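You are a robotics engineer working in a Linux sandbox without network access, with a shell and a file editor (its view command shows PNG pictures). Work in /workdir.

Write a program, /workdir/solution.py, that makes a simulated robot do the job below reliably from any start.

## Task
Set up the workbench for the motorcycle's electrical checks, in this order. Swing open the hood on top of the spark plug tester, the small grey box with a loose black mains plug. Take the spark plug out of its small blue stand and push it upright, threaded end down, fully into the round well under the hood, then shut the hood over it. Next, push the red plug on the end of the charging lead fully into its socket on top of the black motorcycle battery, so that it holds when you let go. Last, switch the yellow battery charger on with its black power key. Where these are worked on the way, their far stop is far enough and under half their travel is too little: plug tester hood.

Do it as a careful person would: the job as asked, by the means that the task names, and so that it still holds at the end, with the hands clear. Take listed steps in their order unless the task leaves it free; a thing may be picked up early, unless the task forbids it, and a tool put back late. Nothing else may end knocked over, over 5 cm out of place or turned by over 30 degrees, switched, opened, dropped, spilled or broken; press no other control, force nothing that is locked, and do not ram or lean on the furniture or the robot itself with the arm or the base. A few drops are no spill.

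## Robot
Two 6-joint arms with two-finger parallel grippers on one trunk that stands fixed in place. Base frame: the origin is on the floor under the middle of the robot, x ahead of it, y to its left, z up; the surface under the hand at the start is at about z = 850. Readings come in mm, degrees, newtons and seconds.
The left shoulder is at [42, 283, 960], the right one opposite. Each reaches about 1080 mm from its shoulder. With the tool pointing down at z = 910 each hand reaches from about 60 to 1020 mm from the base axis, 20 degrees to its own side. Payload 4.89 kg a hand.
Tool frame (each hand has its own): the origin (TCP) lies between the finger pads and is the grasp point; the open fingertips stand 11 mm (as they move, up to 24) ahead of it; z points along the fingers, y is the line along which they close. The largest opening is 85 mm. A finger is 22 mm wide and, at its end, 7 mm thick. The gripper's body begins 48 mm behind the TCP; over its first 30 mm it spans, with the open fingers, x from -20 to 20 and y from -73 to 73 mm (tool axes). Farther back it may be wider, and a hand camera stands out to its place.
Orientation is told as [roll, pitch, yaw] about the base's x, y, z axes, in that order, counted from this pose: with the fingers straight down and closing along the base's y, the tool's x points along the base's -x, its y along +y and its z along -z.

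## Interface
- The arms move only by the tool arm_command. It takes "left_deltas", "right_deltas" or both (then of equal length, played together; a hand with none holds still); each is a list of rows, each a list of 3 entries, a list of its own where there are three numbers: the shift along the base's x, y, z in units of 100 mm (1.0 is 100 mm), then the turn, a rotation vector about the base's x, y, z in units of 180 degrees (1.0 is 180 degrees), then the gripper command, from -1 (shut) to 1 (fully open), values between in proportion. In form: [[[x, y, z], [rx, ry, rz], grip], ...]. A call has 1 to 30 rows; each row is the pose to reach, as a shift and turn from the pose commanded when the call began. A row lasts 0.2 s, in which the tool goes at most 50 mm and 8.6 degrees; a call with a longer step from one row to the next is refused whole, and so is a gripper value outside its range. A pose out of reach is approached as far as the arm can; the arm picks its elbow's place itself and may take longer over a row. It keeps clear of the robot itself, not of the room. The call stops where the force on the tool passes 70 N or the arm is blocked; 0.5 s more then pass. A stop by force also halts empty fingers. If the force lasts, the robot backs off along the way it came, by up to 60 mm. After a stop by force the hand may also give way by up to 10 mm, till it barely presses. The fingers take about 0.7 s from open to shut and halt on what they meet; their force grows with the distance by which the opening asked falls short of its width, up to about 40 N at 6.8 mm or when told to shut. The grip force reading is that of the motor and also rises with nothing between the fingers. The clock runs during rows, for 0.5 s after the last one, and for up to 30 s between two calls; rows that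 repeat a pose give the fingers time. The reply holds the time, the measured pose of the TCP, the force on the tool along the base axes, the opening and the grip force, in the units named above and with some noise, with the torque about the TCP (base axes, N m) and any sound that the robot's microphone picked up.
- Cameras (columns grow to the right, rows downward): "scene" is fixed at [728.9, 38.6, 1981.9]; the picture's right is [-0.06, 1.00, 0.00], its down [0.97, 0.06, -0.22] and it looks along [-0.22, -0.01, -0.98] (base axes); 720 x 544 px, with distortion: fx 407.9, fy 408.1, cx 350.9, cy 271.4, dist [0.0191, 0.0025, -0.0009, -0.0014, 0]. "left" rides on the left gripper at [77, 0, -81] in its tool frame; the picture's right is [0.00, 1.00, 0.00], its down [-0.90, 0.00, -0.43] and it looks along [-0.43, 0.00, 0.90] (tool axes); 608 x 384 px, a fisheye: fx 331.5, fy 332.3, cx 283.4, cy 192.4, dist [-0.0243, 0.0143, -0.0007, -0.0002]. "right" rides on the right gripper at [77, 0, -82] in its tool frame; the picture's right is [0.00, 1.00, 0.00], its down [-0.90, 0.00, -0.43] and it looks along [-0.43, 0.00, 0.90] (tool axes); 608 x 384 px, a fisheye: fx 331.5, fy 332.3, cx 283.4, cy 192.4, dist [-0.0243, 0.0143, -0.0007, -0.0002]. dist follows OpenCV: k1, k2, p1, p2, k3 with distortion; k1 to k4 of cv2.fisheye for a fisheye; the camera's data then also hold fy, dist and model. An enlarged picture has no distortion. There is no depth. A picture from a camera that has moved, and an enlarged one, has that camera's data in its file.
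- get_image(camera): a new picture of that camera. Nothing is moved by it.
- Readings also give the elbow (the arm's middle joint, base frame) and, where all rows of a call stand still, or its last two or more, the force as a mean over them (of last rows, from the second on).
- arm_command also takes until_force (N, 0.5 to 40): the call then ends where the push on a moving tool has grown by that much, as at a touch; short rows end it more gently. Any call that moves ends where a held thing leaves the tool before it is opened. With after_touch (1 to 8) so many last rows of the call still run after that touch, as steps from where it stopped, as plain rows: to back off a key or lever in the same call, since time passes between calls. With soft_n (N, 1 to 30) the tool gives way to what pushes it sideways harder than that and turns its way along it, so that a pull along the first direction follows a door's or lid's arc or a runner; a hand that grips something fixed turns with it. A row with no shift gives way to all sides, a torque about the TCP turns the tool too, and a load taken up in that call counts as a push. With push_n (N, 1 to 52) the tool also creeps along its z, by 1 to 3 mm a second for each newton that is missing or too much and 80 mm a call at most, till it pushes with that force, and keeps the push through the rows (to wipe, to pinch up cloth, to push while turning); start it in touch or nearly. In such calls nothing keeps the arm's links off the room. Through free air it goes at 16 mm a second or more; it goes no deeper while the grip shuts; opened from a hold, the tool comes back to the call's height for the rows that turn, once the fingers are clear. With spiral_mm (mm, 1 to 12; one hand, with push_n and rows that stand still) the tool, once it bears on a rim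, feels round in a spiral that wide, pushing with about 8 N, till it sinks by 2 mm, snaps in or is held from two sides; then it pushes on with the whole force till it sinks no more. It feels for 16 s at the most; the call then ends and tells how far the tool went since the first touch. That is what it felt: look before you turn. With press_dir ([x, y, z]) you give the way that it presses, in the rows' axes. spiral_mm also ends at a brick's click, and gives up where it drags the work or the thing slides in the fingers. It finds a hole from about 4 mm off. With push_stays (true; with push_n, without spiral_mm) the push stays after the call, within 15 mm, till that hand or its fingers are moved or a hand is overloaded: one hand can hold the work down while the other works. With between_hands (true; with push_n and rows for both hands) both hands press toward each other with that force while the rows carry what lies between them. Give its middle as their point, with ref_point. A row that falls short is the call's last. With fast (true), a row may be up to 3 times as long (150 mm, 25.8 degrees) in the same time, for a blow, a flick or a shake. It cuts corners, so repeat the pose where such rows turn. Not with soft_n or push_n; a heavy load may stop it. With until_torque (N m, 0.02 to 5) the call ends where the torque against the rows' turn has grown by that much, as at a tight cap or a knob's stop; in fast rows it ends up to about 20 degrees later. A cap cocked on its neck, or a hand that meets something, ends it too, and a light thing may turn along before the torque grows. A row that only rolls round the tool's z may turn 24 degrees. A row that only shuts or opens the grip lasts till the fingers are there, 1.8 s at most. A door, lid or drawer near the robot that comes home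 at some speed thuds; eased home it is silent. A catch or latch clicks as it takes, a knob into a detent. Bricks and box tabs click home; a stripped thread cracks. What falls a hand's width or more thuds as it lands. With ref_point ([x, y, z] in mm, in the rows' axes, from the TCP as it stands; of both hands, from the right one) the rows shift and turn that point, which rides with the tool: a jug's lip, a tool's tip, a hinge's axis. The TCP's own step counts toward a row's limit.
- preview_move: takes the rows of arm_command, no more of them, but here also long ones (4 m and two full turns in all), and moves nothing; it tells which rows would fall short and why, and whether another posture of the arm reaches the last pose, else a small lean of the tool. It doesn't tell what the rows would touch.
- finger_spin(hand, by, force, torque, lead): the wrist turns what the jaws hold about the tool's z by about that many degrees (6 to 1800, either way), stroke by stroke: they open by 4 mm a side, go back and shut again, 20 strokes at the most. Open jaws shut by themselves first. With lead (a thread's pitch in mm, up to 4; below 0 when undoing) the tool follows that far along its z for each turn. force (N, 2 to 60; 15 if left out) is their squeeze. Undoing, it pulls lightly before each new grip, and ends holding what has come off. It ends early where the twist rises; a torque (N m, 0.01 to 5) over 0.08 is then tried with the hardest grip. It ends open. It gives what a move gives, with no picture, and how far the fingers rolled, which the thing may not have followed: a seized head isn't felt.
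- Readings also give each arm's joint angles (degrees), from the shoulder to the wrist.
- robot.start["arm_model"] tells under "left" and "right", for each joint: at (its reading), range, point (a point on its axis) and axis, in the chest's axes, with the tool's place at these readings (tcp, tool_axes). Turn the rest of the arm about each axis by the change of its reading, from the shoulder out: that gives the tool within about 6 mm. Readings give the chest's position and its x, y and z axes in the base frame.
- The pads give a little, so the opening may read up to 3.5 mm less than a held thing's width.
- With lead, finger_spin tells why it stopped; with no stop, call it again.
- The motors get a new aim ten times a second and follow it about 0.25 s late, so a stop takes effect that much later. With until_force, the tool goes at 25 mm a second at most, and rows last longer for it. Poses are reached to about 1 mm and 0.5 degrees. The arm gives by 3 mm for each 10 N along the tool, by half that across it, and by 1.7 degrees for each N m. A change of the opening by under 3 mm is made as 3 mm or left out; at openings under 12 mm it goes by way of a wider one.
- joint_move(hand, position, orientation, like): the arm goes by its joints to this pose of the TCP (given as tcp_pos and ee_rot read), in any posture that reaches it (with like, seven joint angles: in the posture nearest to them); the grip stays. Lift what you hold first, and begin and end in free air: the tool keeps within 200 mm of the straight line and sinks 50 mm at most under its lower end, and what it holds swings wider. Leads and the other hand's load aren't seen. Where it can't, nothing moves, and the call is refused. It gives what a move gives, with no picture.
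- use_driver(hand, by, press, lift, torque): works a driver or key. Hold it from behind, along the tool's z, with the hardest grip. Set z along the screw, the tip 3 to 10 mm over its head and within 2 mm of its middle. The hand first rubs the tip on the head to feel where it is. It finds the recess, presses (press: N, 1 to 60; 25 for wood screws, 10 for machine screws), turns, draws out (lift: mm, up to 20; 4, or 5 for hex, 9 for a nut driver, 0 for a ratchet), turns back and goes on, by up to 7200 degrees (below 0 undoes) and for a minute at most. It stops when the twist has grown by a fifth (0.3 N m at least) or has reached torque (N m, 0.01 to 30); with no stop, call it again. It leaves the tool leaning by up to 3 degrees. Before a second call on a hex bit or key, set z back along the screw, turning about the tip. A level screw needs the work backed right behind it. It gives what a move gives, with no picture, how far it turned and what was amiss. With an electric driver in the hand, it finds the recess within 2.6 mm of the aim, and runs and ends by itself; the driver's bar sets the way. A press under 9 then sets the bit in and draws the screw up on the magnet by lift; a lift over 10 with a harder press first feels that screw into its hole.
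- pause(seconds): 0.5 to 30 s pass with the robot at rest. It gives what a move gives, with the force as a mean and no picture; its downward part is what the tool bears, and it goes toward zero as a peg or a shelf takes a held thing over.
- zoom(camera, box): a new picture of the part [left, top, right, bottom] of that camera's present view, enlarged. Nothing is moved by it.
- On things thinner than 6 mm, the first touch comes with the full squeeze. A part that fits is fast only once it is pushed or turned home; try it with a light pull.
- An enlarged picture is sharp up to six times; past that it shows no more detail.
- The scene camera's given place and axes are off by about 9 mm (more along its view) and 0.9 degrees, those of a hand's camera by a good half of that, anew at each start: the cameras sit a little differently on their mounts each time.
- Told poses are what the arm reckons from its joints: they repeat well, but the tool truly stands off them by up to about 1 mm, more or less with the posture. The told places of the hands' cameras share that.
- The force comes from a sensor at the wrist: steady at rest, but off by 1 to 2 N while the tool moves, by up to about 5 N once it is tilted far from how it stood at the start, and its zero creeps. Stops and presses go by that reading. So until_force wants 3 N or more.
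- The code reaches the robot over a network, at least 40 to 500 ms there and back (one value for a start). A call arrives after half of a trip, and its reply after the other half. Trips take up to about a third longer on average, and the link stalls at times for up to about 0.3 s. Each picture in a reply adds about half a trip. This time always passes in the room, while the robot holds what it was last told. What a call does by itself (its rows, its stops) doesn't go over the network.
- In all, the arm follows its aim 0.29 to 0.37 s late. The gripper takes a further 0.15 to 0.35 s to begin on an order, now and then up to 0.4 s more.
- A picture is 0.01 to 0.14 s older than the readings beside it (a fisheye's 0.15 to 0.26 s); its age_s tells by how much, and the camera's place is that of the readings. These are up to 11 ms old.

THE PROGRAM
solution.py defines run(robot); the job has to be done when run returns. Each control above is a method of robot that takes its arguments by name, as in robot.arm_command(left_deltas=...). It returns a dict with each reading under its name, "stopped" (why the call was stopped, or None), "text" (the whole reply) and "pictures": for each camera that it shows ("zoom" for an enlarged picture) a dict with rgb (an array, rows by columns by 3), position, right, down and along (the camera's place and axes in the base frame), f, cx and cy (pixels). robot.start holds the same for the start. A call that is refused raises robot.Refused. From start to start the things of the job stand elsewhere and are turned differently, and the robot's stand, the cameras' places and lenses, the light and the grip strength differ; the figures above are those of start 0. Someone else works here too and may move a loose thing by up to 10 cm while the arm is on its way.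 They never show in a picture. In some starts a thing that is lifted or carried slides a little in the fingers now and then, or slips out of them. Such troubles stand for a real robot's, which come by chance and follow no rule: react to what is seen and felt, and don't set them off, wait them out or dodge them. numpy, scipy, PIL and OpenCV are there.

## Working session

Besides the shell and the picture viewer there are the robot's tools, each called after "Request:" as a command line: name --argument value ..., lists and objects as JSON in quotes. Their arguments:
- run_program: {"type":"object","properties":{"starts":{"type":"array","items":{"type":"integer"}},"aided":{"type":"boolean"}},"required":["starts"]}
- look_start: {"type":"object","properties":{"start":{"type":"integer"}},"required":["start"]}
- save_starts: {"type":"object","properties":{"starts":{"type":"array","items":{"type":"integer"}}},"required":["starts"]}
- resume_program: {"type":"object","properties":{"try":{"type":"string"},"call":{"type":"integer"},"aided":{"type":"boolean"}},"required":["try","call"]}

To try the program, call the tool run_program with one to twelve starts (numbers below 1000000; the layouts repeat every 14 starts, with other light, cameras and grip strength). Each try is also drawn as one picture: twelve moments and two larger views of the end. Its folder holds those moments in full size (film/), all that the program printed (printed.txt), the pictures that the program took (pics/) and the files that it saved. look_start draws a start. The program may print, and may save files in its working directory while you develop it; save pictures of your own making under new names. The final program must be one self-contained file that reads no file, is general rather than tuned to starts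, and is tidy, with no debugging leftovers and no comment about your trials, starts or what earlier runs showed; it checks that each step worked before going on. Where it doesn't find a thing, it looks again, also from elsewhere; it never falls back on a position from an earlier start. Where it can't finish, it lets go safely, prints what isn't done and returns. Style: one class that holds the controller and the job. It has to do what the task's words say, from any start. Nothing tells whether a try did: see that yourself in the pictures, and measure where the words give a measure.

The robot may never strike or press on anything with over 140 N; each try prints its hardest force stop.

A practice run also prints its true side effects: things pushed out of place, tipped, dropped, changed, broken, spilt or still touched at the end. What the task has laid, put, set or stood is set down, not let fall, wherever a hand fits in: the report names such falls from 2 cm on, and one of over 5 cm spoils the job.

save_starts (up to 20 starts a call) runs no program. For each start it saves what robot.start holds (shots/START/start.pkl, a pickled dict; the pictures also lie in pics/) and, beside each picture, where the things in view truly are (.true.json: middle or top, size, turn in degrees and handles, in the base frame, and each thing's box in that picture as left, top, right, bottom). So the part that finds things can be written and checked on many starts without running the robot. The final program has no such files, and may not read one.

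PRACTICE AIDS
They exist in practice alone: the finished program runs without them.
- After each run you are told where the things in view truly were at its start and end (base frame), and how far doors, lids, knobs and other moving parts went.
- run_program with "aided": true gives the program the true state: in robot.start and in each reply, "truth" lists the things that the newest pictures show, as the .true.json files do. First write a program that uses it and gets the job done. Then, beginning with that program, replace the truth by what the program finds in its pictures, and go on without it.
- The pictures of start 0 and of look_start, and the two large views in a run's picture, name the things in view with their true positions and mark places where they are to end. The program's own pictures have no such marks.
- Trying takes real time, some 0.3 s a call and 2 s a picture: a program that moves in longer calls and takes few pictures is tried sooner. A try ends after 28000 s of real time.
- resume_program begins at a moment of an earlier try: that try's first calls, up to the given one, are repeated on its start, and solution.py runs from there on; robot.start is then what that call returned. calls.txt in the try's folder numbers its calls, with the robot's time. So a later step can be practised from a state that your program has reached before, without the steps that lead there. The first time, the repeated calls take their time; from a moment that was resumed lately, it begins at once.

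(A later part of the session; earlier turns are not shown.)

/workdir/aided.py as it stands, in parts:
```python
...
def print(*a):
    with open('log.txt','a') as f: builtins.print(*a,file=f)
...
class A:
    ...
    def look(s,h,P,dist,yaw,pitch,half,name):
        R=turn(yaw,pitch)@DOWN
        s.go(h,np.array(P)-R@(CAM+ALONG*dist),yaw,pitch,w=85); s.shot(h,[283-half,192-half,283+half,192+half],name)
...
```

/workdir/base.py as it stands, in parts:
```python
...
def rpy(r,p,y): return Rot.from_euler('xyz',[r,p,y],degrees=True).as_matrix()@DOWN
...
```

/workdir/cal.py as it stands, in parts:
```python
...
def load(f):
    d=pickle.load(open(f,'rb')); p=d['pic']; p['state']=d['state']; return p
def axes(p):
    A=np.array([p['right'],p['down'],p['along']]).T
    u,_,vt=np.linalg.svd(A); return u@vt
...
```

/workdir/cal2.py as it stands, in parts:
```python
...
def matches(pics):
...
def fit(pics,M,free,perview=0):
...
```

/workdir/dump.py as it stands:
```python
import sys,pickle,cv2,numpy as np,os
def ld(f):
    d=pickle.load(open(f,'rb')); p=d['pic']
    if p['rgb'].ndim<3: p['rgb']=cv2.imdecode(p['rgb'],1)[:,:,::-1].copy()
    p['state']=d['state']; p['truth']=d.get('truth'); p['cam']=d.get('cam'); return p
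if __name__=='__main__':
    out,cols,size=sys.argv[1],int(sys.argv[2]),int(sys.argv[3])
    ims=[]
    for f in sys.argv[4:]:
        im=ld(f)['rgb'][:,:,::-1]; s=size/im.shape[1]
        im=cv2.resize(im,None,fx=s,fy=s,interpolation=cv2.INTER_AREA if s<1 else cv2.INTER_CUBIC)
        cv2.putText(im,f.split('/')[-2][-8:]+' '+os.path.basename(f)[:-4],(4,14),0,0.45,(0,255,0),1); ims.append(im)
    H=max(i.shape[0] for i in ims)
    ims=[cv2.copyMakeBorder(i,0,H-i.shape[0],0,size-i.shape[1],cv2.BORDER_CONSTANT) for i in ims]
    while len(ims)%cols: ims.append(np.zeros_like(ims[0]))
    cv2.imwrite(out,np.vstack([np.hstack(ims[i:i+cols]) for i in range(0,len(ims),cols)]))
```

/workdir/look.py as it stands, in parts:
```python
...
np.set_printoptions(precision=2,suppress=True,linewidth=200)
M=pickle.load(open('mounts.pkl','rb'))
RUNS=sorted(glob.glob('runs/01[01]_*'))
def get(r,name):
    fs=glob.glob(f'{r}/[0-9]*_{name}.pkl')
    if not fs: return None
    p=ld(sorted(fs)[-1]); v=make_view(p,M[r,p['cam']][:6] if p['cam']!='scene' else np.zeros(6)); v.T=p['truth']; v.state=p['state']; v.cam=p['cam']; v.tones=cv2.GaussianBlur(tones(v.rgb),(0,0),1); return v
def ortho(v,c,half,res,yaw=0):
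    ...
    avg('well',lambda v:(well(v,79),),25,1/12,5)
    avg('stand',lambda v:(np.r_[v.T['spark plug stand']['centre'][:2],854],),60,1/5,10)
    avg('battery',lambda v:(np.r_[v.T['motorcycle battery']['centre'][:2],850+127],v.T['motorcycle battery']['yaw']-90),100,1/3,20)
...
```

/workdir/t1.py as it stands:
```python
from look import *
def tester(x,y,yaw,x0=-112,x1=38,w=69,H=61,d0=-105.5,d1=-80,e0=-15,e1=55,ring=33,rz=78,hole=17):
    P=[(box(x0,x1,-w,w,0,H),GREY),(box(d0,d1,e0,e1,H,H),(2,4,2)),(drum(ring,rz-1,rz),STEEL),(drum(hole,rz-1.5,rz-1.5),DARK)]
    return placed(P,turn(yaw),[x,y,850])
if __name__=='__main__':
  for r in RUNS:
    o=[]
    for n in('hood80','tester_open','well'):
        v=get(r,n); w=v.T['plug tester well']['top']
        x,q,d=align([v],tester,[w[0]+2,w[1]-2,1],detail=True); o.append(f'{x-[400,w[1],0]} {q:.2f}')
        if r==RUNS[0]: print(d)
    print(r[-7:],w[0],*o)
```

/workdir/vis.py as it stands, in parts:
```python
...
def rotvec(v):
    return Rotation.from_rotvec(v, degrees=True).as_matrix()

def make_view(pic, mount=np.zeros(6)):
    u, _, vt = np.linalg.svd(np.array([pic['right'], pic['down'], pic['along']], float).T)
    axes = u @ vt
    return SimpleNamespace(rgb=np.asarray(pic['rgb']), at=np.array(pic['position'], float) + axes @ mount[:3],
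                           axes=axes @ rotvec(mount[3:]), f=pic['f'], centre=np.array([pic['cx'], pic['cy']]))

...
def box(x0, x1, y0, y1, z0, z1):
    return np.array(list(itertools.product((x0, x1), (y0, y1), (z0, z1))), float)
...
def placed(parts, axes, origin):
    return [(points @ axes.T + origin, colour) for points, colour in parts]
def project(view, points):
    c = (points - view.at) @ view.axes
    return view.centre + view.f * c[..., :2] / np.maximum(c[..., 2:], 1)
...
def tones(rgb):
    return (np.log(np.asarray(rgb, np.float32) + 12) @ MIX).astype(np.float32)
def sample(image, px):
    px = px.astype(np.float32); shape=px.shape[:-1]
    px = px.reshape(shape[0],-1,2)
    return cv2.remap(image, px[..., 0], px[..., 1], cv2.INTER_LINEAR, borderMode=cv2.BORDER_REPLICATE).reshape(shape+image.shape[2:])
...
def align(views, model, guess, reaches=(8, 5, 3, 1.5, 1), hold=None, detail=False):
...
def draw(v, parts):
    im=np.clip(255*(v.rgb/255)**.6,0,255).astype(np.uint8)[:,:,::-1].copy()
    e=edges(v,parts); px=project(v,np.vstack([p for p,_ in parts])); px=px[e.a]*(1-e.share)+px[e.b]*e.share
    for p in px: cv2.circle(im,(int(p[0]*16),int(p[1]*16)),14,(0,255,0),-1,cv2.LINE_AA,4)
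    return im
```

View /workdir/tmp/a.png

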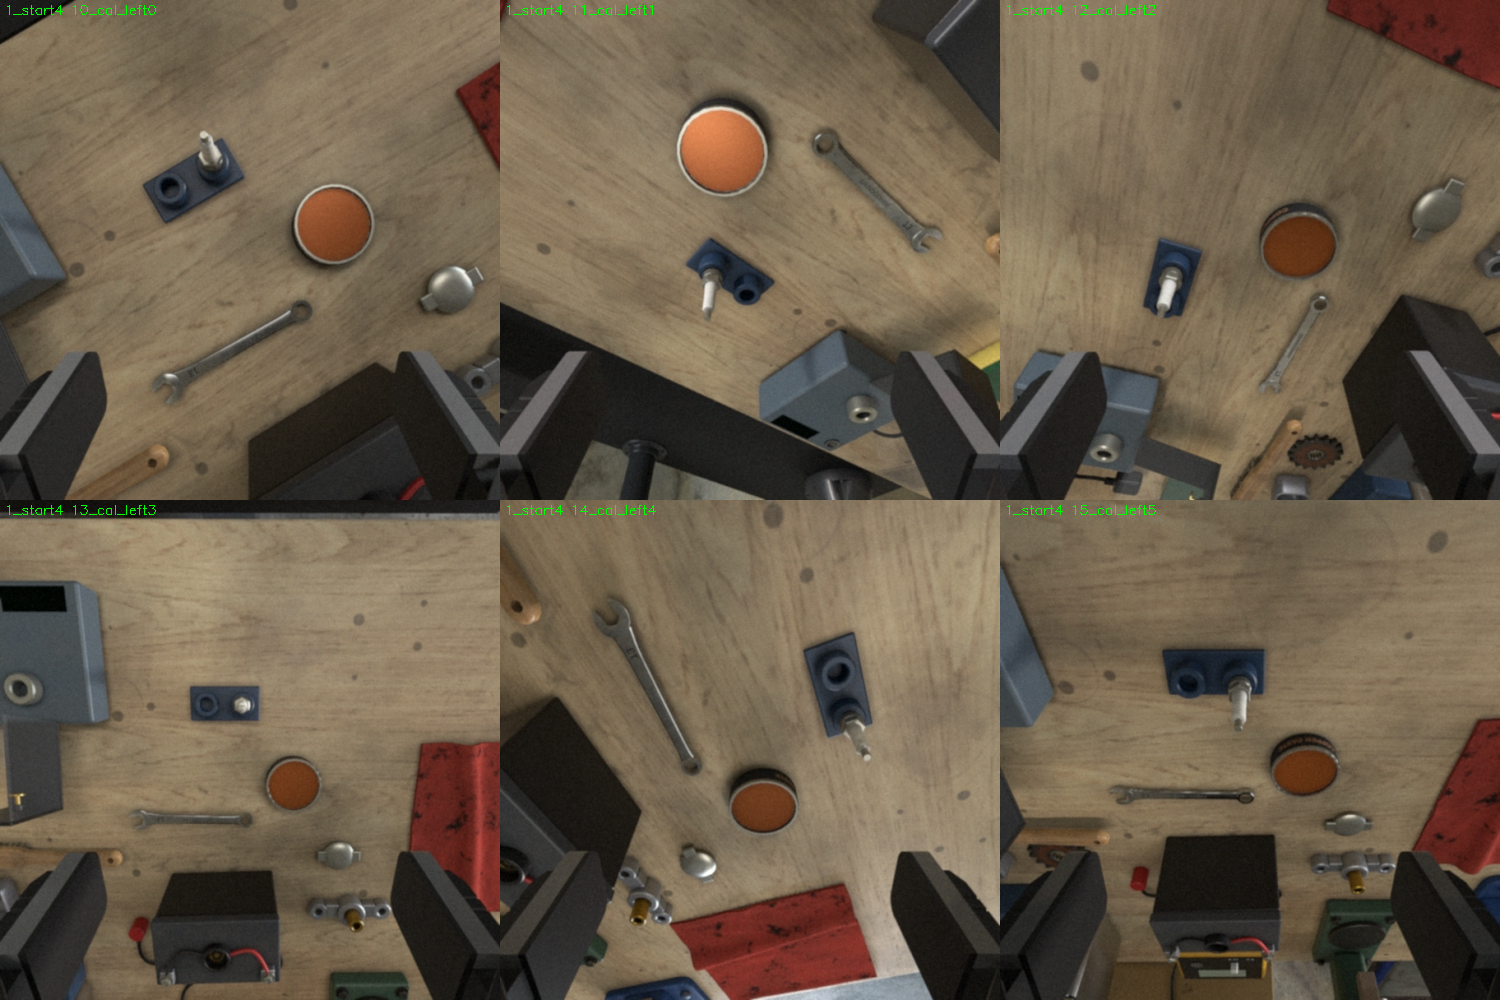

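```bash
cd /workdir; cat > t2.py <<'E'
from look import *
import cal2
from cal import *
for r,h in (('runs/011_start7','left'),('runs/011_start4','left'),('runs/010_start3','left')):
    P=[ld(f) for f in sorted(glob.glob(f'{r}/*_cal_{h}?.pkl'))]
    for p in P:
        for k in('position','right','down','along'): p[k]=np.array(p[k])
    m=cal2.matches(P)
    cal2.fit(P,m,range(7)); cal2.fit(P,m,range(8)); cal2.fit(P,m,range(11)); cal2.fit(P,m,range(7),1)
    for p in P:
        s=p['state']; R=rpy(*s[h+'_ee_rot']); print(R.T@(p['position']-s[h+'_tcp_pos']),Rot.from_matrix(R.T@axes(p)).as_euler('zyx',degrees=True),p.get('age_s'),s['clock'],s[h+'_joint angles'] if h+'_joint angles' in s else '')
print(P[0].keys(),P[0]['state'].keys())
E
python t2.py
```

```text
876 [  1.96   4.83  12.5   -0.19   0.18  -0.04 850.54] 1.16
874 [  2.07   4.81  11.86  -0.17   0.17  -0.04 850.47  -0.32] 1.15
911 [  2.25   4.95  10.51  -0.65  -0.1   -0.01 850.42  -0.65  -0.03   0.43  -0.9 ] 1.1
1411 [  3.23   4.09  11.34  -0.25   0.08  -0.13 850.82] 0.49
[[ 0.55  0.8   0.08  0.53  0.95 -0.36]
 [-0.05 -0.21 -0.28  2.13  2.01 -0.68]
 [-0.67 -0.21  0.31  1.35  2.15  0.09]
 [-0.03  0.09 -0.09  1.58  0.09 -0.04]
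 [ 0.22 -0.28 -0.4   3.08 -0.48  0.15]
 [-0.02 -0.18  0.38  2.26 -0.3   0.37]]
[ 76.81  -0.31 -82.22] [ 90.03 -25.51   0.14] 0.187 65.3 [17.2, 24.5, 0.0, 60.6, 60.5, 95.6, -11.5]
[ 76.27   0.39 -81.62] [ 89.93 -25.58  -0.04] 0.165 70.5 [-1.6, 7.7, 0.0, 83.3, 78.8, 80.6, -142.7]
[ 75.89  -0.09 -81.56] [ 89.96 -25.51   0.02] 0.189 74.5 [-13.0, -18.7, 0.0, 109.6, 91.8, 80.1, -83.0]
[ 76.92  -0.79 -81.9 ] [ 90.04 -25.36   0.08] 0.176 78.6 [11.2, 0.3, 0.0, 68.7, 59.1, 88.6, 11.0]
[ 77.46  -0.63 -82.1 ] [ 90.02 -25.44  -0.08] 0.166 82.6 [27.3, 4.3, 0.0, 89.1, 92.6, 100.0, 97.5]
[ 76.63  -0.76 -81.85] [ 89.97 -25.38   0.01] 0.183 86.6 [21.2, -31.6, 0.0, 122.7, 109.8, 97.2, 20.0]
175 [ -0.01   5.01   6.97  -0.11   0.11   0.09 851.45] 1.28
187 [  0.14   4.79   5.78  -0.09   0.09   0.07 851.15  -0.8 ] 1.28
186 [  0.35   5.09   4.06  -0.52   0.08   0.04 851.03  -1.23  -0.11  -0.01  -0.89] 1.33
227 [  0.48   3.97   7.21  -0.22   0.08   0.04 850.87] 1.02
[[ 0.12  0.16  0.28  0.11 -0.71 -1.04]
 [ 0.39 -0.96 -0.43  1.57  0.41 -0.65]
 [-0.82  0.64 -0.99 -0.33  0.03  0.83]
 [ 0.03  0.35 -0.4  -0.09 -0.16  0.19]
 [ 0.44  0.53  1.   -1.22 -0.16  0.42]
 [-0.18 -0.74  0.55  1.45 -0.71 -0.05]]
[ 76.73   0.61 -81.73] [ 90.05 -25.49  -0.  ] 0.239 57.4 [17.1, 24.4, 0.0, 60.7, 60.7, 95.4, -11.8]
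[ 77.24   0.34 -81.81] [ 90.04 -25.52   0.07] 0.231 62.0 [-1.5, 7.4, 0.0, 83.8, 79.4, 80.7, -142.2]
[ 76.91   0.57 -81.86] [ 90.15 -25.45   0.08] 0.226 65.3 [-13.2, -19.0, 0.0, 109.8, 92.2, 80.0, -83.3]
[ 76.14   0.56 -82.03] [ 90.11 -25.42   0.03] 0.211 68.7 [11.0, 0.1, 0.0, 68.9, 59.2, 88.1, 11.0]
[ 76.85  -0.47 -81.38] [ 90.12 -25.56   0.04] 0.239 72.1 [27.3, 4.5, 0.0, 88.9, 92.3, 100.0, 97.2]
[ 76.56   0.27 -81.42] [ 90.09 -25.51   0.01] 0.223 75.5 [21.1, -31.6, 0.0, 122.6, 109.7, 97.1, 20.1]
426 [  1.85   2.8   -0.32   0.17   0.06   0.14 850.54] 1.15
424 [  2.02   2.76  -0.66   0.17   0.04   0.14 850.47  -0.25] 1.14
430 [  2.24   3.02  -3.4   -0.06  -0.01   0.13 850.31  -0.89  -0.6    0.04  -0.51] 1.1
489 [  3.     2.49  -0.68   0.12  -0.09   0.12 850.25] 0.89
[[ 0.3  -0.21  0.68 -0.32 -0.31 -0.84]
 [ 0.28 -0.58 -0.11  0.27 -0.23 -0.42]
 [-0.56  0.25 -0.63 -0.25 -0.44  0.55]
 [-0.27  0.13 -0.23  0.09 -0.46  0.24]
 [ 0.32  0.59  0.46 -1.98 -0.14  0.74]
 [-0.07 -0.18 -0.16  0.2  -0.76 -0.36]]
[ 77.16   1.13 -81.17] [ 89.93 -25.61  -0.01] 0.212 57.5 [17.2, 24.5, 0.0, 60.5, 60.4, 95.5, -11.4]
[ 77.42  -0.64 -82.21] [ 89.93 -25.38  -0.16] 0.21 62.1 [-1.6, 7.4, 0.0, 83.6, 79.2, 80.7, -142.9]
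[ 77.44   0.62 -81.95] [ 89.98 -25.56  -0.05] 0.195 65.5 [-13.1, -18.7, 0.0, 109.6, 91.9, 79.9, -82.9]
[ 76.56   0.85 -81.94] [ 89.99 -25.6    0.07] 0.221 69.0 [11.2, 0.3, 0.0, 68.6, 58.9, 88.5, 10.7]
[ 75.97  -0.07 -81.75] [ 89.96 -25.55   0.03] 0.223 72.5 [27.3, 4.5, 0.0, 89.1, 92.6, 100.2, 97.6]
[ 76.27   0.7  -81.88] [ 89.91 -25.52  -0.01] 0.205 75.9 [21.2, -31.6, 0.0, 122.5, 109.5, 97.0, 20.0]
dict_keys(['position', 'right', 'down', 'along', 'f', 'cx', 'cy', 'age_s', 'rgb', 'state', 'truth', 'cam']) dict_keys(['stopped', 'text', 'clock', 'left_tcp_pos', 'left_ee_rot', 'left_contact_force', 'left_torque', 'left_grip_width', 'left_gripper_force', 'left_joint angles', 'left_elbow', 'right_tcp_pos', 'right_ee_rot', 'right_contact_force', 'right_torque', 'right_grip_width', 'right_gripper_force', 'right_joint angles', 'right_elbow', "left joints allow a turn about the tool's z of", 'chest position', 'chest axes', 'truth'])
```

```bash
cd /workdir; cat > t3.py <<'E'
from look import *
from base import rpy
for r in RUNS:
  for h in ('left',):
    P=[p for f in sorted(glob.glob(f'{r}/*.pkl')) if (p:=ld(f))['cam']==h]
    R=[rpy(*p['state'][h+'_ee_rot']) for p in P]
    A=np.vstack([np.c_[q,np.eye(3)] for q in R]); b=np.hstack([np.subtract(p['position'],p['state'][h+'_tcp_pos']) for p in P])
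    x=np.linalg.lstsq(A,b,rcond=None)[0]
    E=np.array([Rotation.from_matrix(q.T@make_view(p).axes).as_euler('zyx',degrees=True) for q,p in zip(R,P)])
    d=[np.subtract(v.T[o]['centre'],v.state['left_tcp_pos'])[1] for n,o in (('sp0','spark plug'),('sp1','spark plug'),('sp2','spark plug'),('sp3','spark plug'),('sp4','spark plug')) if (v:=get(r,n))]
    print(r[-7:],x,(A@x-b).std().round(2),E.mean(0),E.std(0),'plug-tcp y',np.mean(d).round(2))
print(P[0]['position'],P[0]['right'],P[0]['f'],P[0]['cx'])
E
python t3.py
```

```text
_start1 [ 76.8   0.  -81.7  -0.6   0.5   0.1] 0.2 [ 89.9 -25.5  -0.1] [0. 0. 0.] plug-tcp y 0.02
_start2 [ 76.8  -0.1 -81.4  -0.8   0.3   0.5] 0.18 [ 90.  -25.5  -0. ] [0.  0.  0.1] plug-tcp y -0.22
_start3 [ 76.8  -0.1 -81.5   0.3   0.9   0.4] 0.17 [ 89.9 -25.6  -0. ] [0.  0.1 0. ] plug-tcp y -0.04
start10 [ 76.8   0.  -81.7   0.5   0.7   0.3] 0.18 [ 90.1 -25.5   0. ] [0.  0.1 0. ] plug-tcp y 0.14
start11 [ 77.   -0.  -81.2  -0.7  -0.3   0.7] 0.17 [ 90.1 -25.5   0.1] [0. 0. 0.] plug-tcp y -0.5
start12 [ 76.9   0.1 -81.3  -0.3   0.7   0.6] 0.17 [ 89.9 -25.5  -0. ] [0. 0. 0.] plug-tcp y 0.3
start13 [ 76.8   0.1 -81.4  -0.4  -0.7   0.3] 0.15 [ 90.1 -25.5   0.1] [0. 0. 0.] plug-tcp y -0.36
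_start4 [ 76.9   0.1 -81.7   0.5   0.1   0.1] 0.17 [ 90.1 -25.5   0. ] [0. 0. 0.] plug-tcp y 0.08
_start5 [ 76.9   0.1 -81.3  -0.1  -0.7   0.4] 0.19 [ 90.  -25.5   0. ] [0.  0.1 0. ] plug-tcp y -0.08
_start6 [ 76.9  -0.1 -81.8  -0.3  -0.5  -0. ] 0.15 [ 90.  -25.4   0. ] [0. 0. 0.] plug-tcp y -0.02
_start7 [ 76.9  -0.1 -81.6   0.2  -0.7   0.3] 0.17 [ 90.  -25.4   0. ] [0.  0.1 0.1] plug-tcp y 0.78
_start9 [ 76.9  -0.  -81.6  -0.7  -0.4   0.2] 0.17 [ 90.1 -25.5   0.1] [0.  0.  0.1] plug-tcp y -0.12
[ 528.1  167.  1226.3] [ 0.5  0.9 -0. ] 462.6 304.6
```

```bash
cd /workdir; cat > t4.py <<'E'
from look import *
from base import rpy
p=ld('runs/011_start12/11_cal_left1.pkl'); print(pickle.load(open('runs/011_start12/11_cal_left1.pkl','rb'))['keys'])
def finger(w=85,tip=11,th=7,half=11,back=-26,r=4):
    a=np.radians([0,30,60,90]); prof=[(s*(half-r+r*np.cos(t)),tip-r+r*np.sin(t)) for s in(-1,1) for t in a]+[(-half,back),(half,back)]
    return [(np.array([[x,g*y,z] for x,z in prof for y in(w/2,w/2+th)]),DARK) for g in(-1,1)]
if __name__=='__main__':
  ims=[]
  for r,n in (('runs/011_start12','cal_left2'),('runs/010_start1','cal_left0'),('runs/011_start9','cal_right0')):
    v=get(r,n); h=v.cam; R=rpy(*v.state[h+'_ee_rot'])
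    im=draw(v,placed(finger(),R,v.state[h+'_tcp_pos']))
    ims.append(cv2.resize(np.hstack([im[350:,:200],im[350:,-200:]]),None,fx=2,fy=2,interpolation=cv2.INTER_CUBIC))
  cv2.imwrite('tmp/a.png',np.vstack(ims))
E
python t4.py
```

```text
['stopped', 'text', '1.40 times; it has an f, cx and cy of its own', 'truth', 'pictures']
```

View /workdir/tmp/a.png

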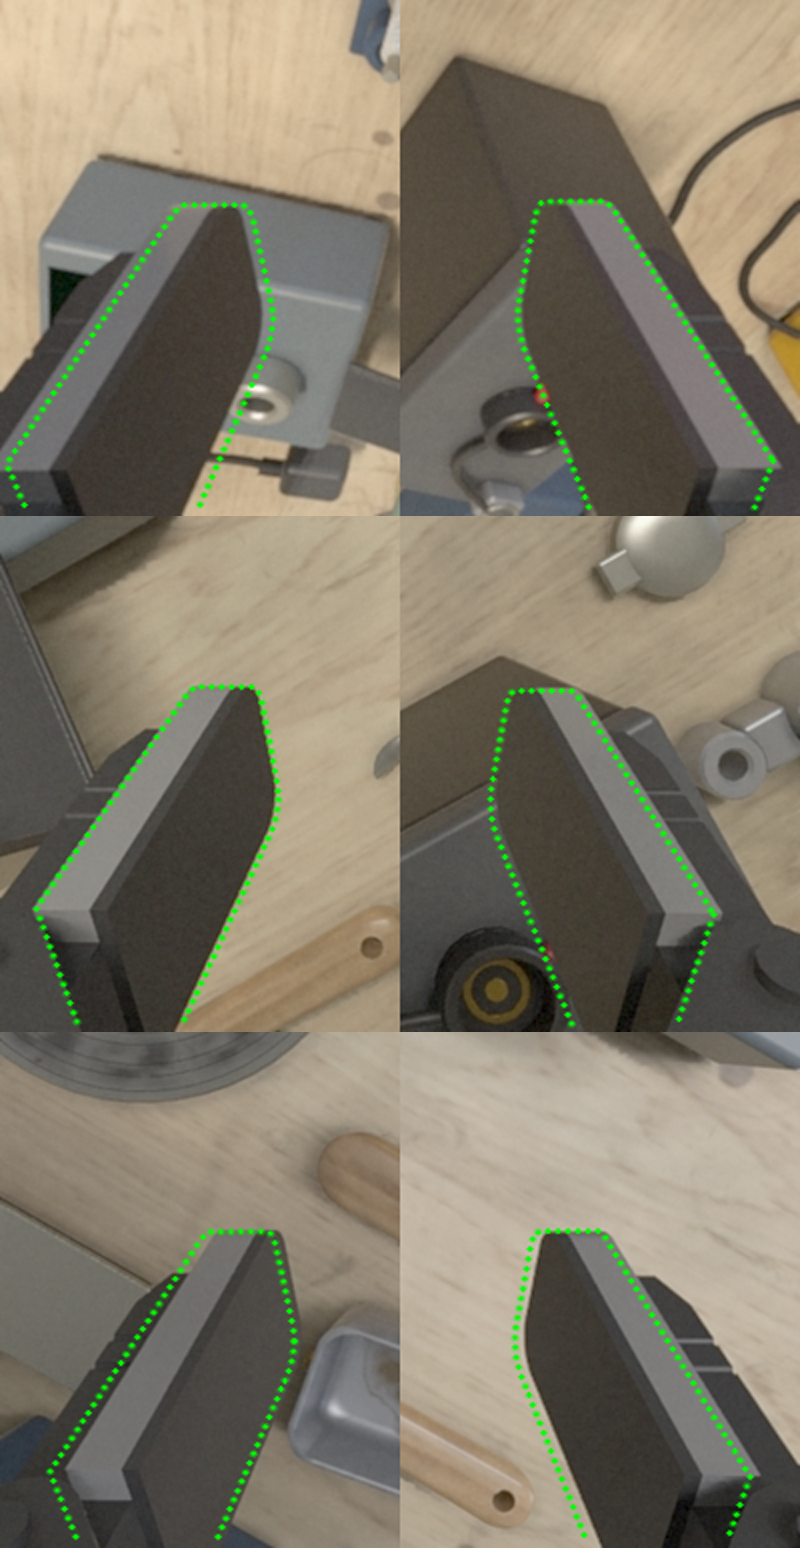

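```bash
cd /workdir; cat > calall.py <<'E'
import glob,pickle,time,sys
from dump import ld
from vis import *
from base import rpy
np.set_printoptions(precision=2,suppress=True,linewidth=200)
CAM=np.array([76.9,0,-81.5]); c,s=np.cos(np.radians(25.5)),np.sin(np.radians(25.5)); AX=np.array([[0,1,0],[-c,0,-s],[-s,0,c]]).T
def mkview(p,m):
    h=p['cam']; R=rpy(*p['state'][h+'_ee_rot']); t=np.array(p['state'][h+'_tcp_pos'])
    return SimpleNamespace(rgb=p['rgb'],at=t+R@(m[:3]+rotvec(m[3:6])@CAM),axes=R@rotvec(m[3:6])@AX,f=p['f'],centre=np.array([p['cx'],p['cy']]),R=R,t=t)
def fingers(x,y,z,w=85,tip=11,th=7,half=11,back=-26,r=4,pad=2):
    a=np.radians([0,30,60,90]); prof=[(s*(half-r+r*np.cos(t)),tip-r+r*np.sin(t)) for s in(-1,1) for t in a]+[(-half,back),(half,back)]
    P=[(np.array([[x,g*y,z] for x,z in prof for y in(w/2+a,w/2+b)]),c) for a,b,c in((pad,th,(60,60,60)),(0,pad,(20,20,20))) for g in(-1,1)]
    P=[(box(-10,10,g*(w/2+5),g*(w/2+30),-60,3),None) for g in(-1,1)]+P+[(box(-12,12,g*(w/2-1),g*(w/2+30),-60,back+1),None) for g in(-1,1)]
    return placed(P,np.eye(3),-np.array([x,y,z]))
def pairs(views):
    sift = cv2.SIFT_create(2500, contrastThreshold=0.015, enable_precise_upscale=True)
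    marks = []
    for v in views:
        keys, codes = sift.detectAndCompute(cv2.cvtColor(v.rgb, cv2.COLOR_RGB2GRAY), None)
        marks.append((np.array([[*((k.pt - v.centre) / v.f), 1] for k in keys]), codes))
    out=[]
    for i, j in itertools.combinations(range(len(views)), 2):
        m=[a for a, b in cv2.BFMatcher().knnMatch(marks[i][1], marks[j][1], k=2) if a.distance < 0.8 * b.distance]
        a,b=marks[i][0][[k.queryIdx for k in m]],marks[j][0][[k.trainIdx for k in m]]
        ok=np.linalg.norm(miss(views[i],views[j],a,b,850),axis=1)<40
        a,b=a[ok],b[ok]
        if len(a)<12: continue
        H,ok=cv2.findHomography(a[:,:2],b[:,:2],cv2.RANSAC,1.2/views[0].f); ok=ok[:,0]>0
        if ok.sum()>=10: out.append((i,j,a[ok],b[ok]))
    return out
def miss(v,w,a,b,z):
    ray=a@v.axes.T
    return project(w,v.at+ray*((z-v.at[2])/ray[:,2:]))-(w.centre+w.f*b[:,:2])
def calib(P,mode):
    m=np.r_[np.zeros(6),850.]; pr=pairs([mkview(p,m) for p in P])
    def res(m):
        V=[mkview(p,m) for p in P]
        return np.concatenate([(miss(V[i],V[j],a,b,m[6])*np.sqrt(10/(len(a)+10))).ravel() for i,j,a,b in pr])
    m=least_squares(res,m,loss='soft_l1',f_scale=1).x; m0=m.copy()
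    mean=np.mean([tones(p['rgb']) for p in P],0)
    for k in range(2):
        v=SimpleNamespace(rgb=mean,tones=cv2.GaussianBlur(mean,(0,0),1),at=rotvec(m[3:6])@CAM,axes=rotvec(m[3:6])@AX,f=P[0]['f'],centre=np.array([P[0]['cx'],P[0]['cy']]))
        m[:3],q,d=align([v],fingers,m[:3],(3,2,1,.5,.5),detail=True)
        m[3:]=least_squares(lambda y:res(np.r_[m[:3],y]),m[3:],loss='soft_l1',f_scale=1).x
    return m0,m,q,d,[len(a) for _,_,a,_ in pr],res(m).std()
if __name__=='__main__':
  out={};out0={}; D=[]
  for r in sorted(glob.glob('runs/01[01]_*')):
    for h in('left','right'):
        P=[ld(f) for f in sorted(glob.glob(f'{r}/*_cal_{h}?.pkl'))]
        m0,m,q,d,n,e=calib(P,0); out[r,h]=m; out0[r,h]=m0; print(r[-7:],h[0],m,(m-m0)[:6],round(q,2),len(n),sum(n),round(e,2)); D.append(m-m0)
  print(d,np.mean(D,0),np.std(D,0))
  pickle.dump(out,open('mounts.pkl','wb')); pickle.dump(out0,open('mounts0.pkl','wb'))
E
python calall.py
python - <<'E'
s=open('/workdir/look.py').read()
s=s.replace("M=pickle.load(open('mounts.pkl','rb'))","import os\nfrom calall import mkview\nM=pickle.load(open(os.environ.get('MM','mounts.pkl'),'rb'))")
s=s.replace("v=make_view(p,M[r,p['cam']][:6] if p['cam']!='scene' else np.zeros(6));","v=mkview(p,M[r,p['cam']]) if p['cam']!='scene' else make_view(p); v.pic=p;")
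open('/workdir/look.py','w').write(s)
E
python t1.py | tail -12 | cut -c1-200; MM=mounts0.pkl python t1.py | tail -12
```

```text
_start1 l [  1.61   2.18  -3.65   0.16   0.43  -0.21 849.87] [ 0.32  0.04  0.23  0.   -0.06  0.02] 0.97 15 1116 0.16
_start1 r [ -8.04   4.09  18.36   0.16   0.45   0.31 849.72] [ 0.68 -0.31 -0.54 -0.05 -0.07 -0.05] 0.94 14 599 0.2
_start2 l [  0.77   1.1    4.81  -0.16  -0.37  -0.1  849.19] [ 0.47 -0.29  0.54 -0.05 -0.09  0.02] 0.99 15 1451 0.15
_start2 r [  2.37  -0.63   2.91  -0.55   0.41   0.65 850.21] [ 1.23 -0.44 -1.19 -0.08 -0.11 -0.04] 0.95 15 930 0.23
_start3 l [ -0.99   3.12  -0.65   0.05  -0.07   0.34 850.33] [ 0.08  0.7   2.85  0.12 -0.15 -0.05] 0.94 14 673 0.31
_start3 r [ -2.23   4.01  -3.8   -0.27   0.58   0.08 849.19] [ 0.76 -0.29  0.58 -0.04 -0.13 -0.04] 0.98 15 911 0.17
start10 l [  0.16   0.07   3.61   0.7   -0.06  -0.05 850.5 ] [ 1.61 -0.62 -1.97 -0.12 -0.13  0.1 ] 0.89 14 580 0.36
start10 r [  2.89  -1.65  -0.8   -0.36   0.15   0.19 850.24] [ 0.71  0.06  0.03  0.01 -0.1  -0.01] 1.0 15 999 0.18
start11 l [  6.09  -0.05  -0.91   0.17  -0.28  -0.49 849.76] [-0.17  0.68 -0.61  0.12  0.06 -0.01] 0.95 15 1135 0.24
start11 r [  1.37  -4.15  -0.11  -0.14   0.2   -0.51 850.72] [-0.77  0.81  3.37  0.12 -0.06  0.05] 0.95 15 600 0.32
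start12 l [  0.81   1.44   3.88   0.3   -0.61   0.33 850.13] [-0.59  0.16  2.43  0.03 -0.04 -0.06] 0.94 15 987 0.2
start12 r [  5.94   1.12   3.09  -0.73   0.1   -0.29 850.42] [-0.03  0.16  1.93  0.03 -0.09  0.  ] 0.95 10 227 0.55
start13 l [ -2.38  -0.22  -0.16  -0.52  -0.02  -0.32 849.58] [ 0.17 -0.69  1.   -0.13 -0.08  0.04] 0.96 15 568 0.3
start13 r [  6.31   1.32  -8.69  -0.23   0.66  -0.12 850.69] [ 0.96  0.19  0.74  0.03 -0.16 -0.  ] 0.98 9 187 0.56
_start4 l [ -5.69   0.67   3.31  -0.1   -0.36   0.28 851.02] [ 2.13  1.17 -2.83  0.2  -0.16  0.07] 0.95 12 307 0.61
_start4 r [  2.25   2.42  -2.21  -0.05  -0.11   0.15 850.26] [ 0.87  0.16  0.81  0.03 -0.16 -0.02] 0.97 14 353 0.41
_start5 l [ -1.11   0.36   3.35  -0.35  -0.52  -0.42 850.62] [ 0.56 -0.4   0.67 -0.08 -0.12  0.04] 0.94 15 1144 0.17
_start5 r [  1.17  -3.79   3.71  -0.3    0.11   0.12 849.71] [ 0.84 -0.14 -0.36 -0.02 -0.1  -0.03] 0.96 15 766 0.2
_start6 l [ -0.55   0.86   0.77  -0.26  -0.33   0.05 849.8 ] [ 0.41 -0.06 -0.23 -0.01 -0.05  0.03] 0.96 15 834 0.21
_start6 r [ -0.83  -8.17  -6.82  -0.19  -0.45   0.37 850.89] [-0.05 -0.25  0.42 -0.04 -0.01 -0.01] 0.97 15 798 0.26
_start7 l [ -8.39   3.85   8.49   0.1   -0.39   0.14 849.76] [ 2.5   1.09 -2.16  0.18 -0.26  0.13] 0.95 15 1727 0.28
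_start7 r [  4.7    2.28   2.81  -0.14   0.02   0.34 850.21] [ 1.15  0.03  0.22  0.   -0.17 -0.02] 0.99 15 1380 0.16
_start9 l [ -5.25   1.18   0.3    0.01   0.3   -0.08 850.46] [ 1.02  0.18 -1.31  0.03 -0.08  0.05] 0.98 15 410 0.34
_start9 r [  4.52  -0.92  -1.93   0.77  -0.51   0.33 849.66] [ 0.79 -0.31 -1.04 -0.05 -0.06 -0.03] 0.97 15 859 0.19
{2: (8, 1.0, -0.05), 3: (9, 0.53, -0.05), 4: (61, 1.0, -0.06), 5: (60, 1.0, -0.03)} [ 0.65  0.07  0.15  0.01 -0.1   0.01 -0.23] [0.75 0.49 1.5  0.08 0.06 0.05 0.15]
_start1 400.0 [-0.6   0.02  0.03] 0.46 [-0.68 -0.09  0.17] 0.53 [-0.53 -0.14  1.41] 0.87
_start2 400.0 [-0.44  0.21 -0.12] 0.71 [-0.36 -0.3   0.06] 0.58 [-0.09  0.2   1.95] 0.88
_start3 400.0 [-0.33  0.39  0.16] 0.70 [-1.08 -0.58  0.16] 0.48 [-1.05  0.    2.  ] 0.88
start10 400.0 [-0.99 -0.85  0.15] 0.61 [-0.25 -0.85 -0.19] 0.49 [-0.69 -0.04 -2.07] 0.87
start11 400.0 [-0.67  0.55  0.15] 0.58 [-0.36  0.07  0.04] 0.63 [-0.43  0.67 -0.99] 0.85
start12 400.0 [-0.45 -0.06  0.19] 0.56 [-1.06 -0.72 -0.14] 0.47 [-1.13 -0.28  1.66] 0.87
start13 400.0 [ 0.22 -0.54 -0.04] 0.66 [-0.25  0.36  0.11] 0.53 [-0.57  0.54  1.15] 0.87
_start4 400.0 [-0.18  0.67  0.  ] 0.71 [-1.03 -0.29  0.  ] 0.56 [-0.59 -0.24  1.15] 0.87
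_start5 400.0 [-0.48 -0.24  0.08] 0.71 [ 0.28 -0.45 -0.16] 0.71 [0.31 0.13 0.53] 0.86
_start6 400.0 [-1.35 -0.68  0.04] 0.60 [-0.52  0.46  0.32] 0.52 [-0.65  0.51  1.6 ] 0.87
_start7 401.0 [-0.19  0.41  0.13] 0.73 [-0.39 -1.77  0.08] 0.60 [-0.27 -1.45  1.57] 0.90
_start9 400.0 [-0.54  0.16  0.19] 0.72 [0.06 0.01 0.04] 0.49 [-0.29  0.13  0.92] 0.87
_start1 400.0 [-0.21  0.05  0.1 ] 0.42 [-0.5  -0.05  0.2 ] 0.55 [-0.26 -0.16  1.47] 0.87
_start2 400.0 [ 0.12 -0.02 -0.21] 0.45 [-0.07 -0.11  0.11] 0.64 [0.33 0.35 1.89] 0.87
_start3 400.0 [0.04 0.52 0.14] 0.73 [-0.94 -0.61  0.05] 0.72 [-0.5  -0.49  0.65] 0.56
start10 400.0 [-0.64 -0.91  0.1 ] 0.62 [ 0.08 -0.3  -0.75] 0.28 [-0.28  0.34 -2.94] 0.87
start11 400.0 [-0.56  0.79  0.57] 0.71 [-0.52 -0.32 -0.07] 0.53 [-0.69  0.29 -1.26] 0.86
start12 400.0 [0.11 0.   0.21] 0.70 [-1.15 -0.46  0.11] 0.71 [-0.97 -0.45  0.55] 0.59
start13 400.0 [ 0.77 -0.44  0.07] 0.72 [-0.14  0.87  0.21] 0.77 [-0.28  0.92  0.56] 0.84
_start4 400.0 [ 0.26  0.64 -0.01] 0.71 [-0.54 -1.39 -0.67] 0.33 [-0.07 -0.89  2.63] 0.85
_start5 400.0 [-0.06 -0.27  0.06] 0.47 [ 0.6  -0.18 -0.08] 0.77 [0.82 0.37 0.19] 0.82
_start6 400.0 [-1.36 -0.58  0.05] 0.64 [-0.33  0.5   0.32] 0.48 [-0.38  0.55  2.34] 0.88
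_start7 401.0 [0.38 0.39 0.1 ] 0.73 [ 0.65 -2.5  -0.11] 0.34 [ 0.6  -1.99  2.66] 0.89
_start9 400.0 [-0.18  0.04  0.19] 0.46 [ 0.41 -0.01 -0.14] 0.38 [0.1  0.05 2.19] 0.89
```

```bash
cd /workdir; cat > t5.py <<'E'
from calall import *
M0=pickle.load(open('mounts0.pkl','rb')); X=[]
for (r,h),m in M0.items():
    P=[ld(f) for f in sorted(glob.glob(f'{r}/*_cal_{h}?.pkl'))]
    mean=np.mean([tones(p['rgb']) for p in P],0)
    v=SimpleNamespace(rgb=mean,tones=cv2.GaussianBlur(mean,(0,0),1),at=rotvec(m[3:6])@CAM,axes=rotvec(m[3:6])@AX,f=P[0]['f'],centre=np.array([P[0]['cx'],P[0]['cy']]))
    x,q=align([v],lambda y,w,tip,half,pad:fingers(m[0],y,m[2],w=w,tip=tip,half=half,pad=pad),[m[1],85,11,11,2],(2,1,.5,.5)); X.append(x)
    x,q=align([v],lambda x,y,z,rx,ry,rz:placed(fingers(x,y,z),rotvec([rx,ry,rz]),0),[*m[:3],0,0,0],(2,1,.5,.5)); X[-1]=np.r_[X[-1],x-[*m[:3],0,0,0]]
print(np.median(X,0),np.std(X,0))
E
python t5.py
cat > t6.py <<'E'
from look import *
# colours at model points, as medians over the runs, relative to a common wood level
def col(name,f):
    L=[]
    for r in RUNS:
        v=get(r,name)
        if v: L.append(np.median(sample(v.rgb,project(v,np.array(f(v),float))[None])[0],0))
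    print(name,np.median(L,0),np.std(tones(L),0))
g=lambda c,d:[np.array(c,float)+[a,b,0] for a in np.linspace(-d,d,5) for b in np.linspace(-d,d,5)]
W=lambda v:np.r_[v.T['plug tester well']['top'][:2],850]
C=lambda v,n:np.r_[v.T[n]['centre'][:2],850]
for n,p,d in(('wood',[-60,120,0],20),('grey',[-60,45,61],8),('display',[-92,20,61],8),('hoodtop',[-10,0,164],20),('tab',[-72,0,164],5),('wall',[-63,22,130],2),('key',[-90,-49,62],6)): print(n,end=' '); col('hood0',lambda v:g(W(v)+p,d))
for n,p,d in(('wood',[-60,120,0],20),('grey',[-60,45,61],8),('ring',[-12,0,79],1),('hole',[0,0,79],4)): print(n,end=' '); col('tester_open',lambda v:g(W(v)+p,d))
S=lambda v:C(v,'spark plug')
for n,p,d in(('wood',[-50,0,0],10),('plate',[-16,-22,4],3),('cer',[-5,0,58],1),('hex',[-9,0,35],1),('term',[0,0,87],1),('hole',[0,-45,23],4)): print(n,end=' '); col('stand',lambda v:g(S(v)+p,d))
for n,p,d in(('wood',[-50,-20,0],10),('red',[0,0,30],5),('redside',[-12,0,15],1)): print(n,end=' '); col('red',lambda v:g(C(v,'charging plug')+p,d))
for n,p,d in(('wood',[-150,0,0],10),('top',[-30,0,127],5),('dot',[0,0,129],1),('floor',[0,4.5,129],.5),('rim',[0,14.5,137],.5)): print(n,end=' '); col('battery',lambda v:g(C(v,'motorcycle battery')+p,d))
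for n,p,d in(('yel',[-60,0,40],1),('rim',[0,75,73],.5),('panel',[-30,-10,74],5),('lcd',[20,0,74],5),('slider',[-24,23,84],2)): print(n,end=' '); col('charger',lambda v:g(C(v,'battery charger')+p,d))
E
python t6.py
```

```text
[ 0.97 84.8  10.81 10.54  1.91  0.71  0.05  0.25 -0.03  0.19  0.02] [2.74 0.95 0.91 0.15 0.07 0.76 0.5  1.53 0.11 0.11 0.16]
wood hood0 [153.  135.  108.5] [0.09 0.05 0.07]
grey hood0 [80.  85.5 89. ] [0.1  0.06 0.06]
display hood0 [1. 5. 2.] [0.03 0.09 0.1 ]
hoodtop hood0 [27.5 26.5 24.5] [0.09 0.07 0.07]
tab hood0 [38.  37.  34.5] [0.08 0.06 0.07]
wall hood0 [54.5 56.  54.5] [0.09 0.05 0.07]
key hood0 [21.5 22.  19. ] [0.13 0.07 0.07]
wood tester_open [125.  112.   92.5] [0.12 0.05 0.07]
grey tester_open [55.5 62.  63. ] [0.11 0.06 0.06]
ring tester_open [63.  61.  49.5] [0.13 0.06 0.06]
hole tester_open [14.  16.  13.5] [0.14 0.08 0.05]
wood stand [102.5  90.5  70. ] [0.07 0.06 0.06]
plate stand [27.  35.5 44.5] [0.07 0.07 0.06]
cer stand [108.5 105.   95.5] [0.09 0.06 0.06]
hex stand [52.  51.5 44. ] [0.11 0.08 0.08]
term stand [55.  52.5 42.5] [0.15 0.05 0.06]
hole stand [ 5.5  9.  15. ] [0.09 0.07 0.08]
wood red [131.5 112.5  86.5] [0.12 0.06 0.07]
red red [95.5 25.  22.5] [0.11 0.14 0.07]
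redside red [75. 24. 17.] [0.15 0.07 0.08]
wood battery [128.  116.   93.5] [0.17 0.09 0.12]
top battery [48.  47.5 46.5] [0.1  0.07 0.06]
dot battery [60.5 44.  12. ] [0.12 0.07 0.12]
floor battery [17.5 17.  16. ] [0.1  0.07 0.08]
rim battery [21.5 20.5 18. ] [0.24 0.07 0.09]
yel charger [88. 63.  6.] [0.07 0.07 0.2 ]
rim charger [152. 115.  45.] [0.13 0.05 0.25]
panel charger [23. 22. 20.] [0.08 0.06 0.08]
lcd charger [103. 120. 104.] [0.1  0.07 0.08]
slider charger [150. 148. 138.] [0.08 0.06 0.07]
```

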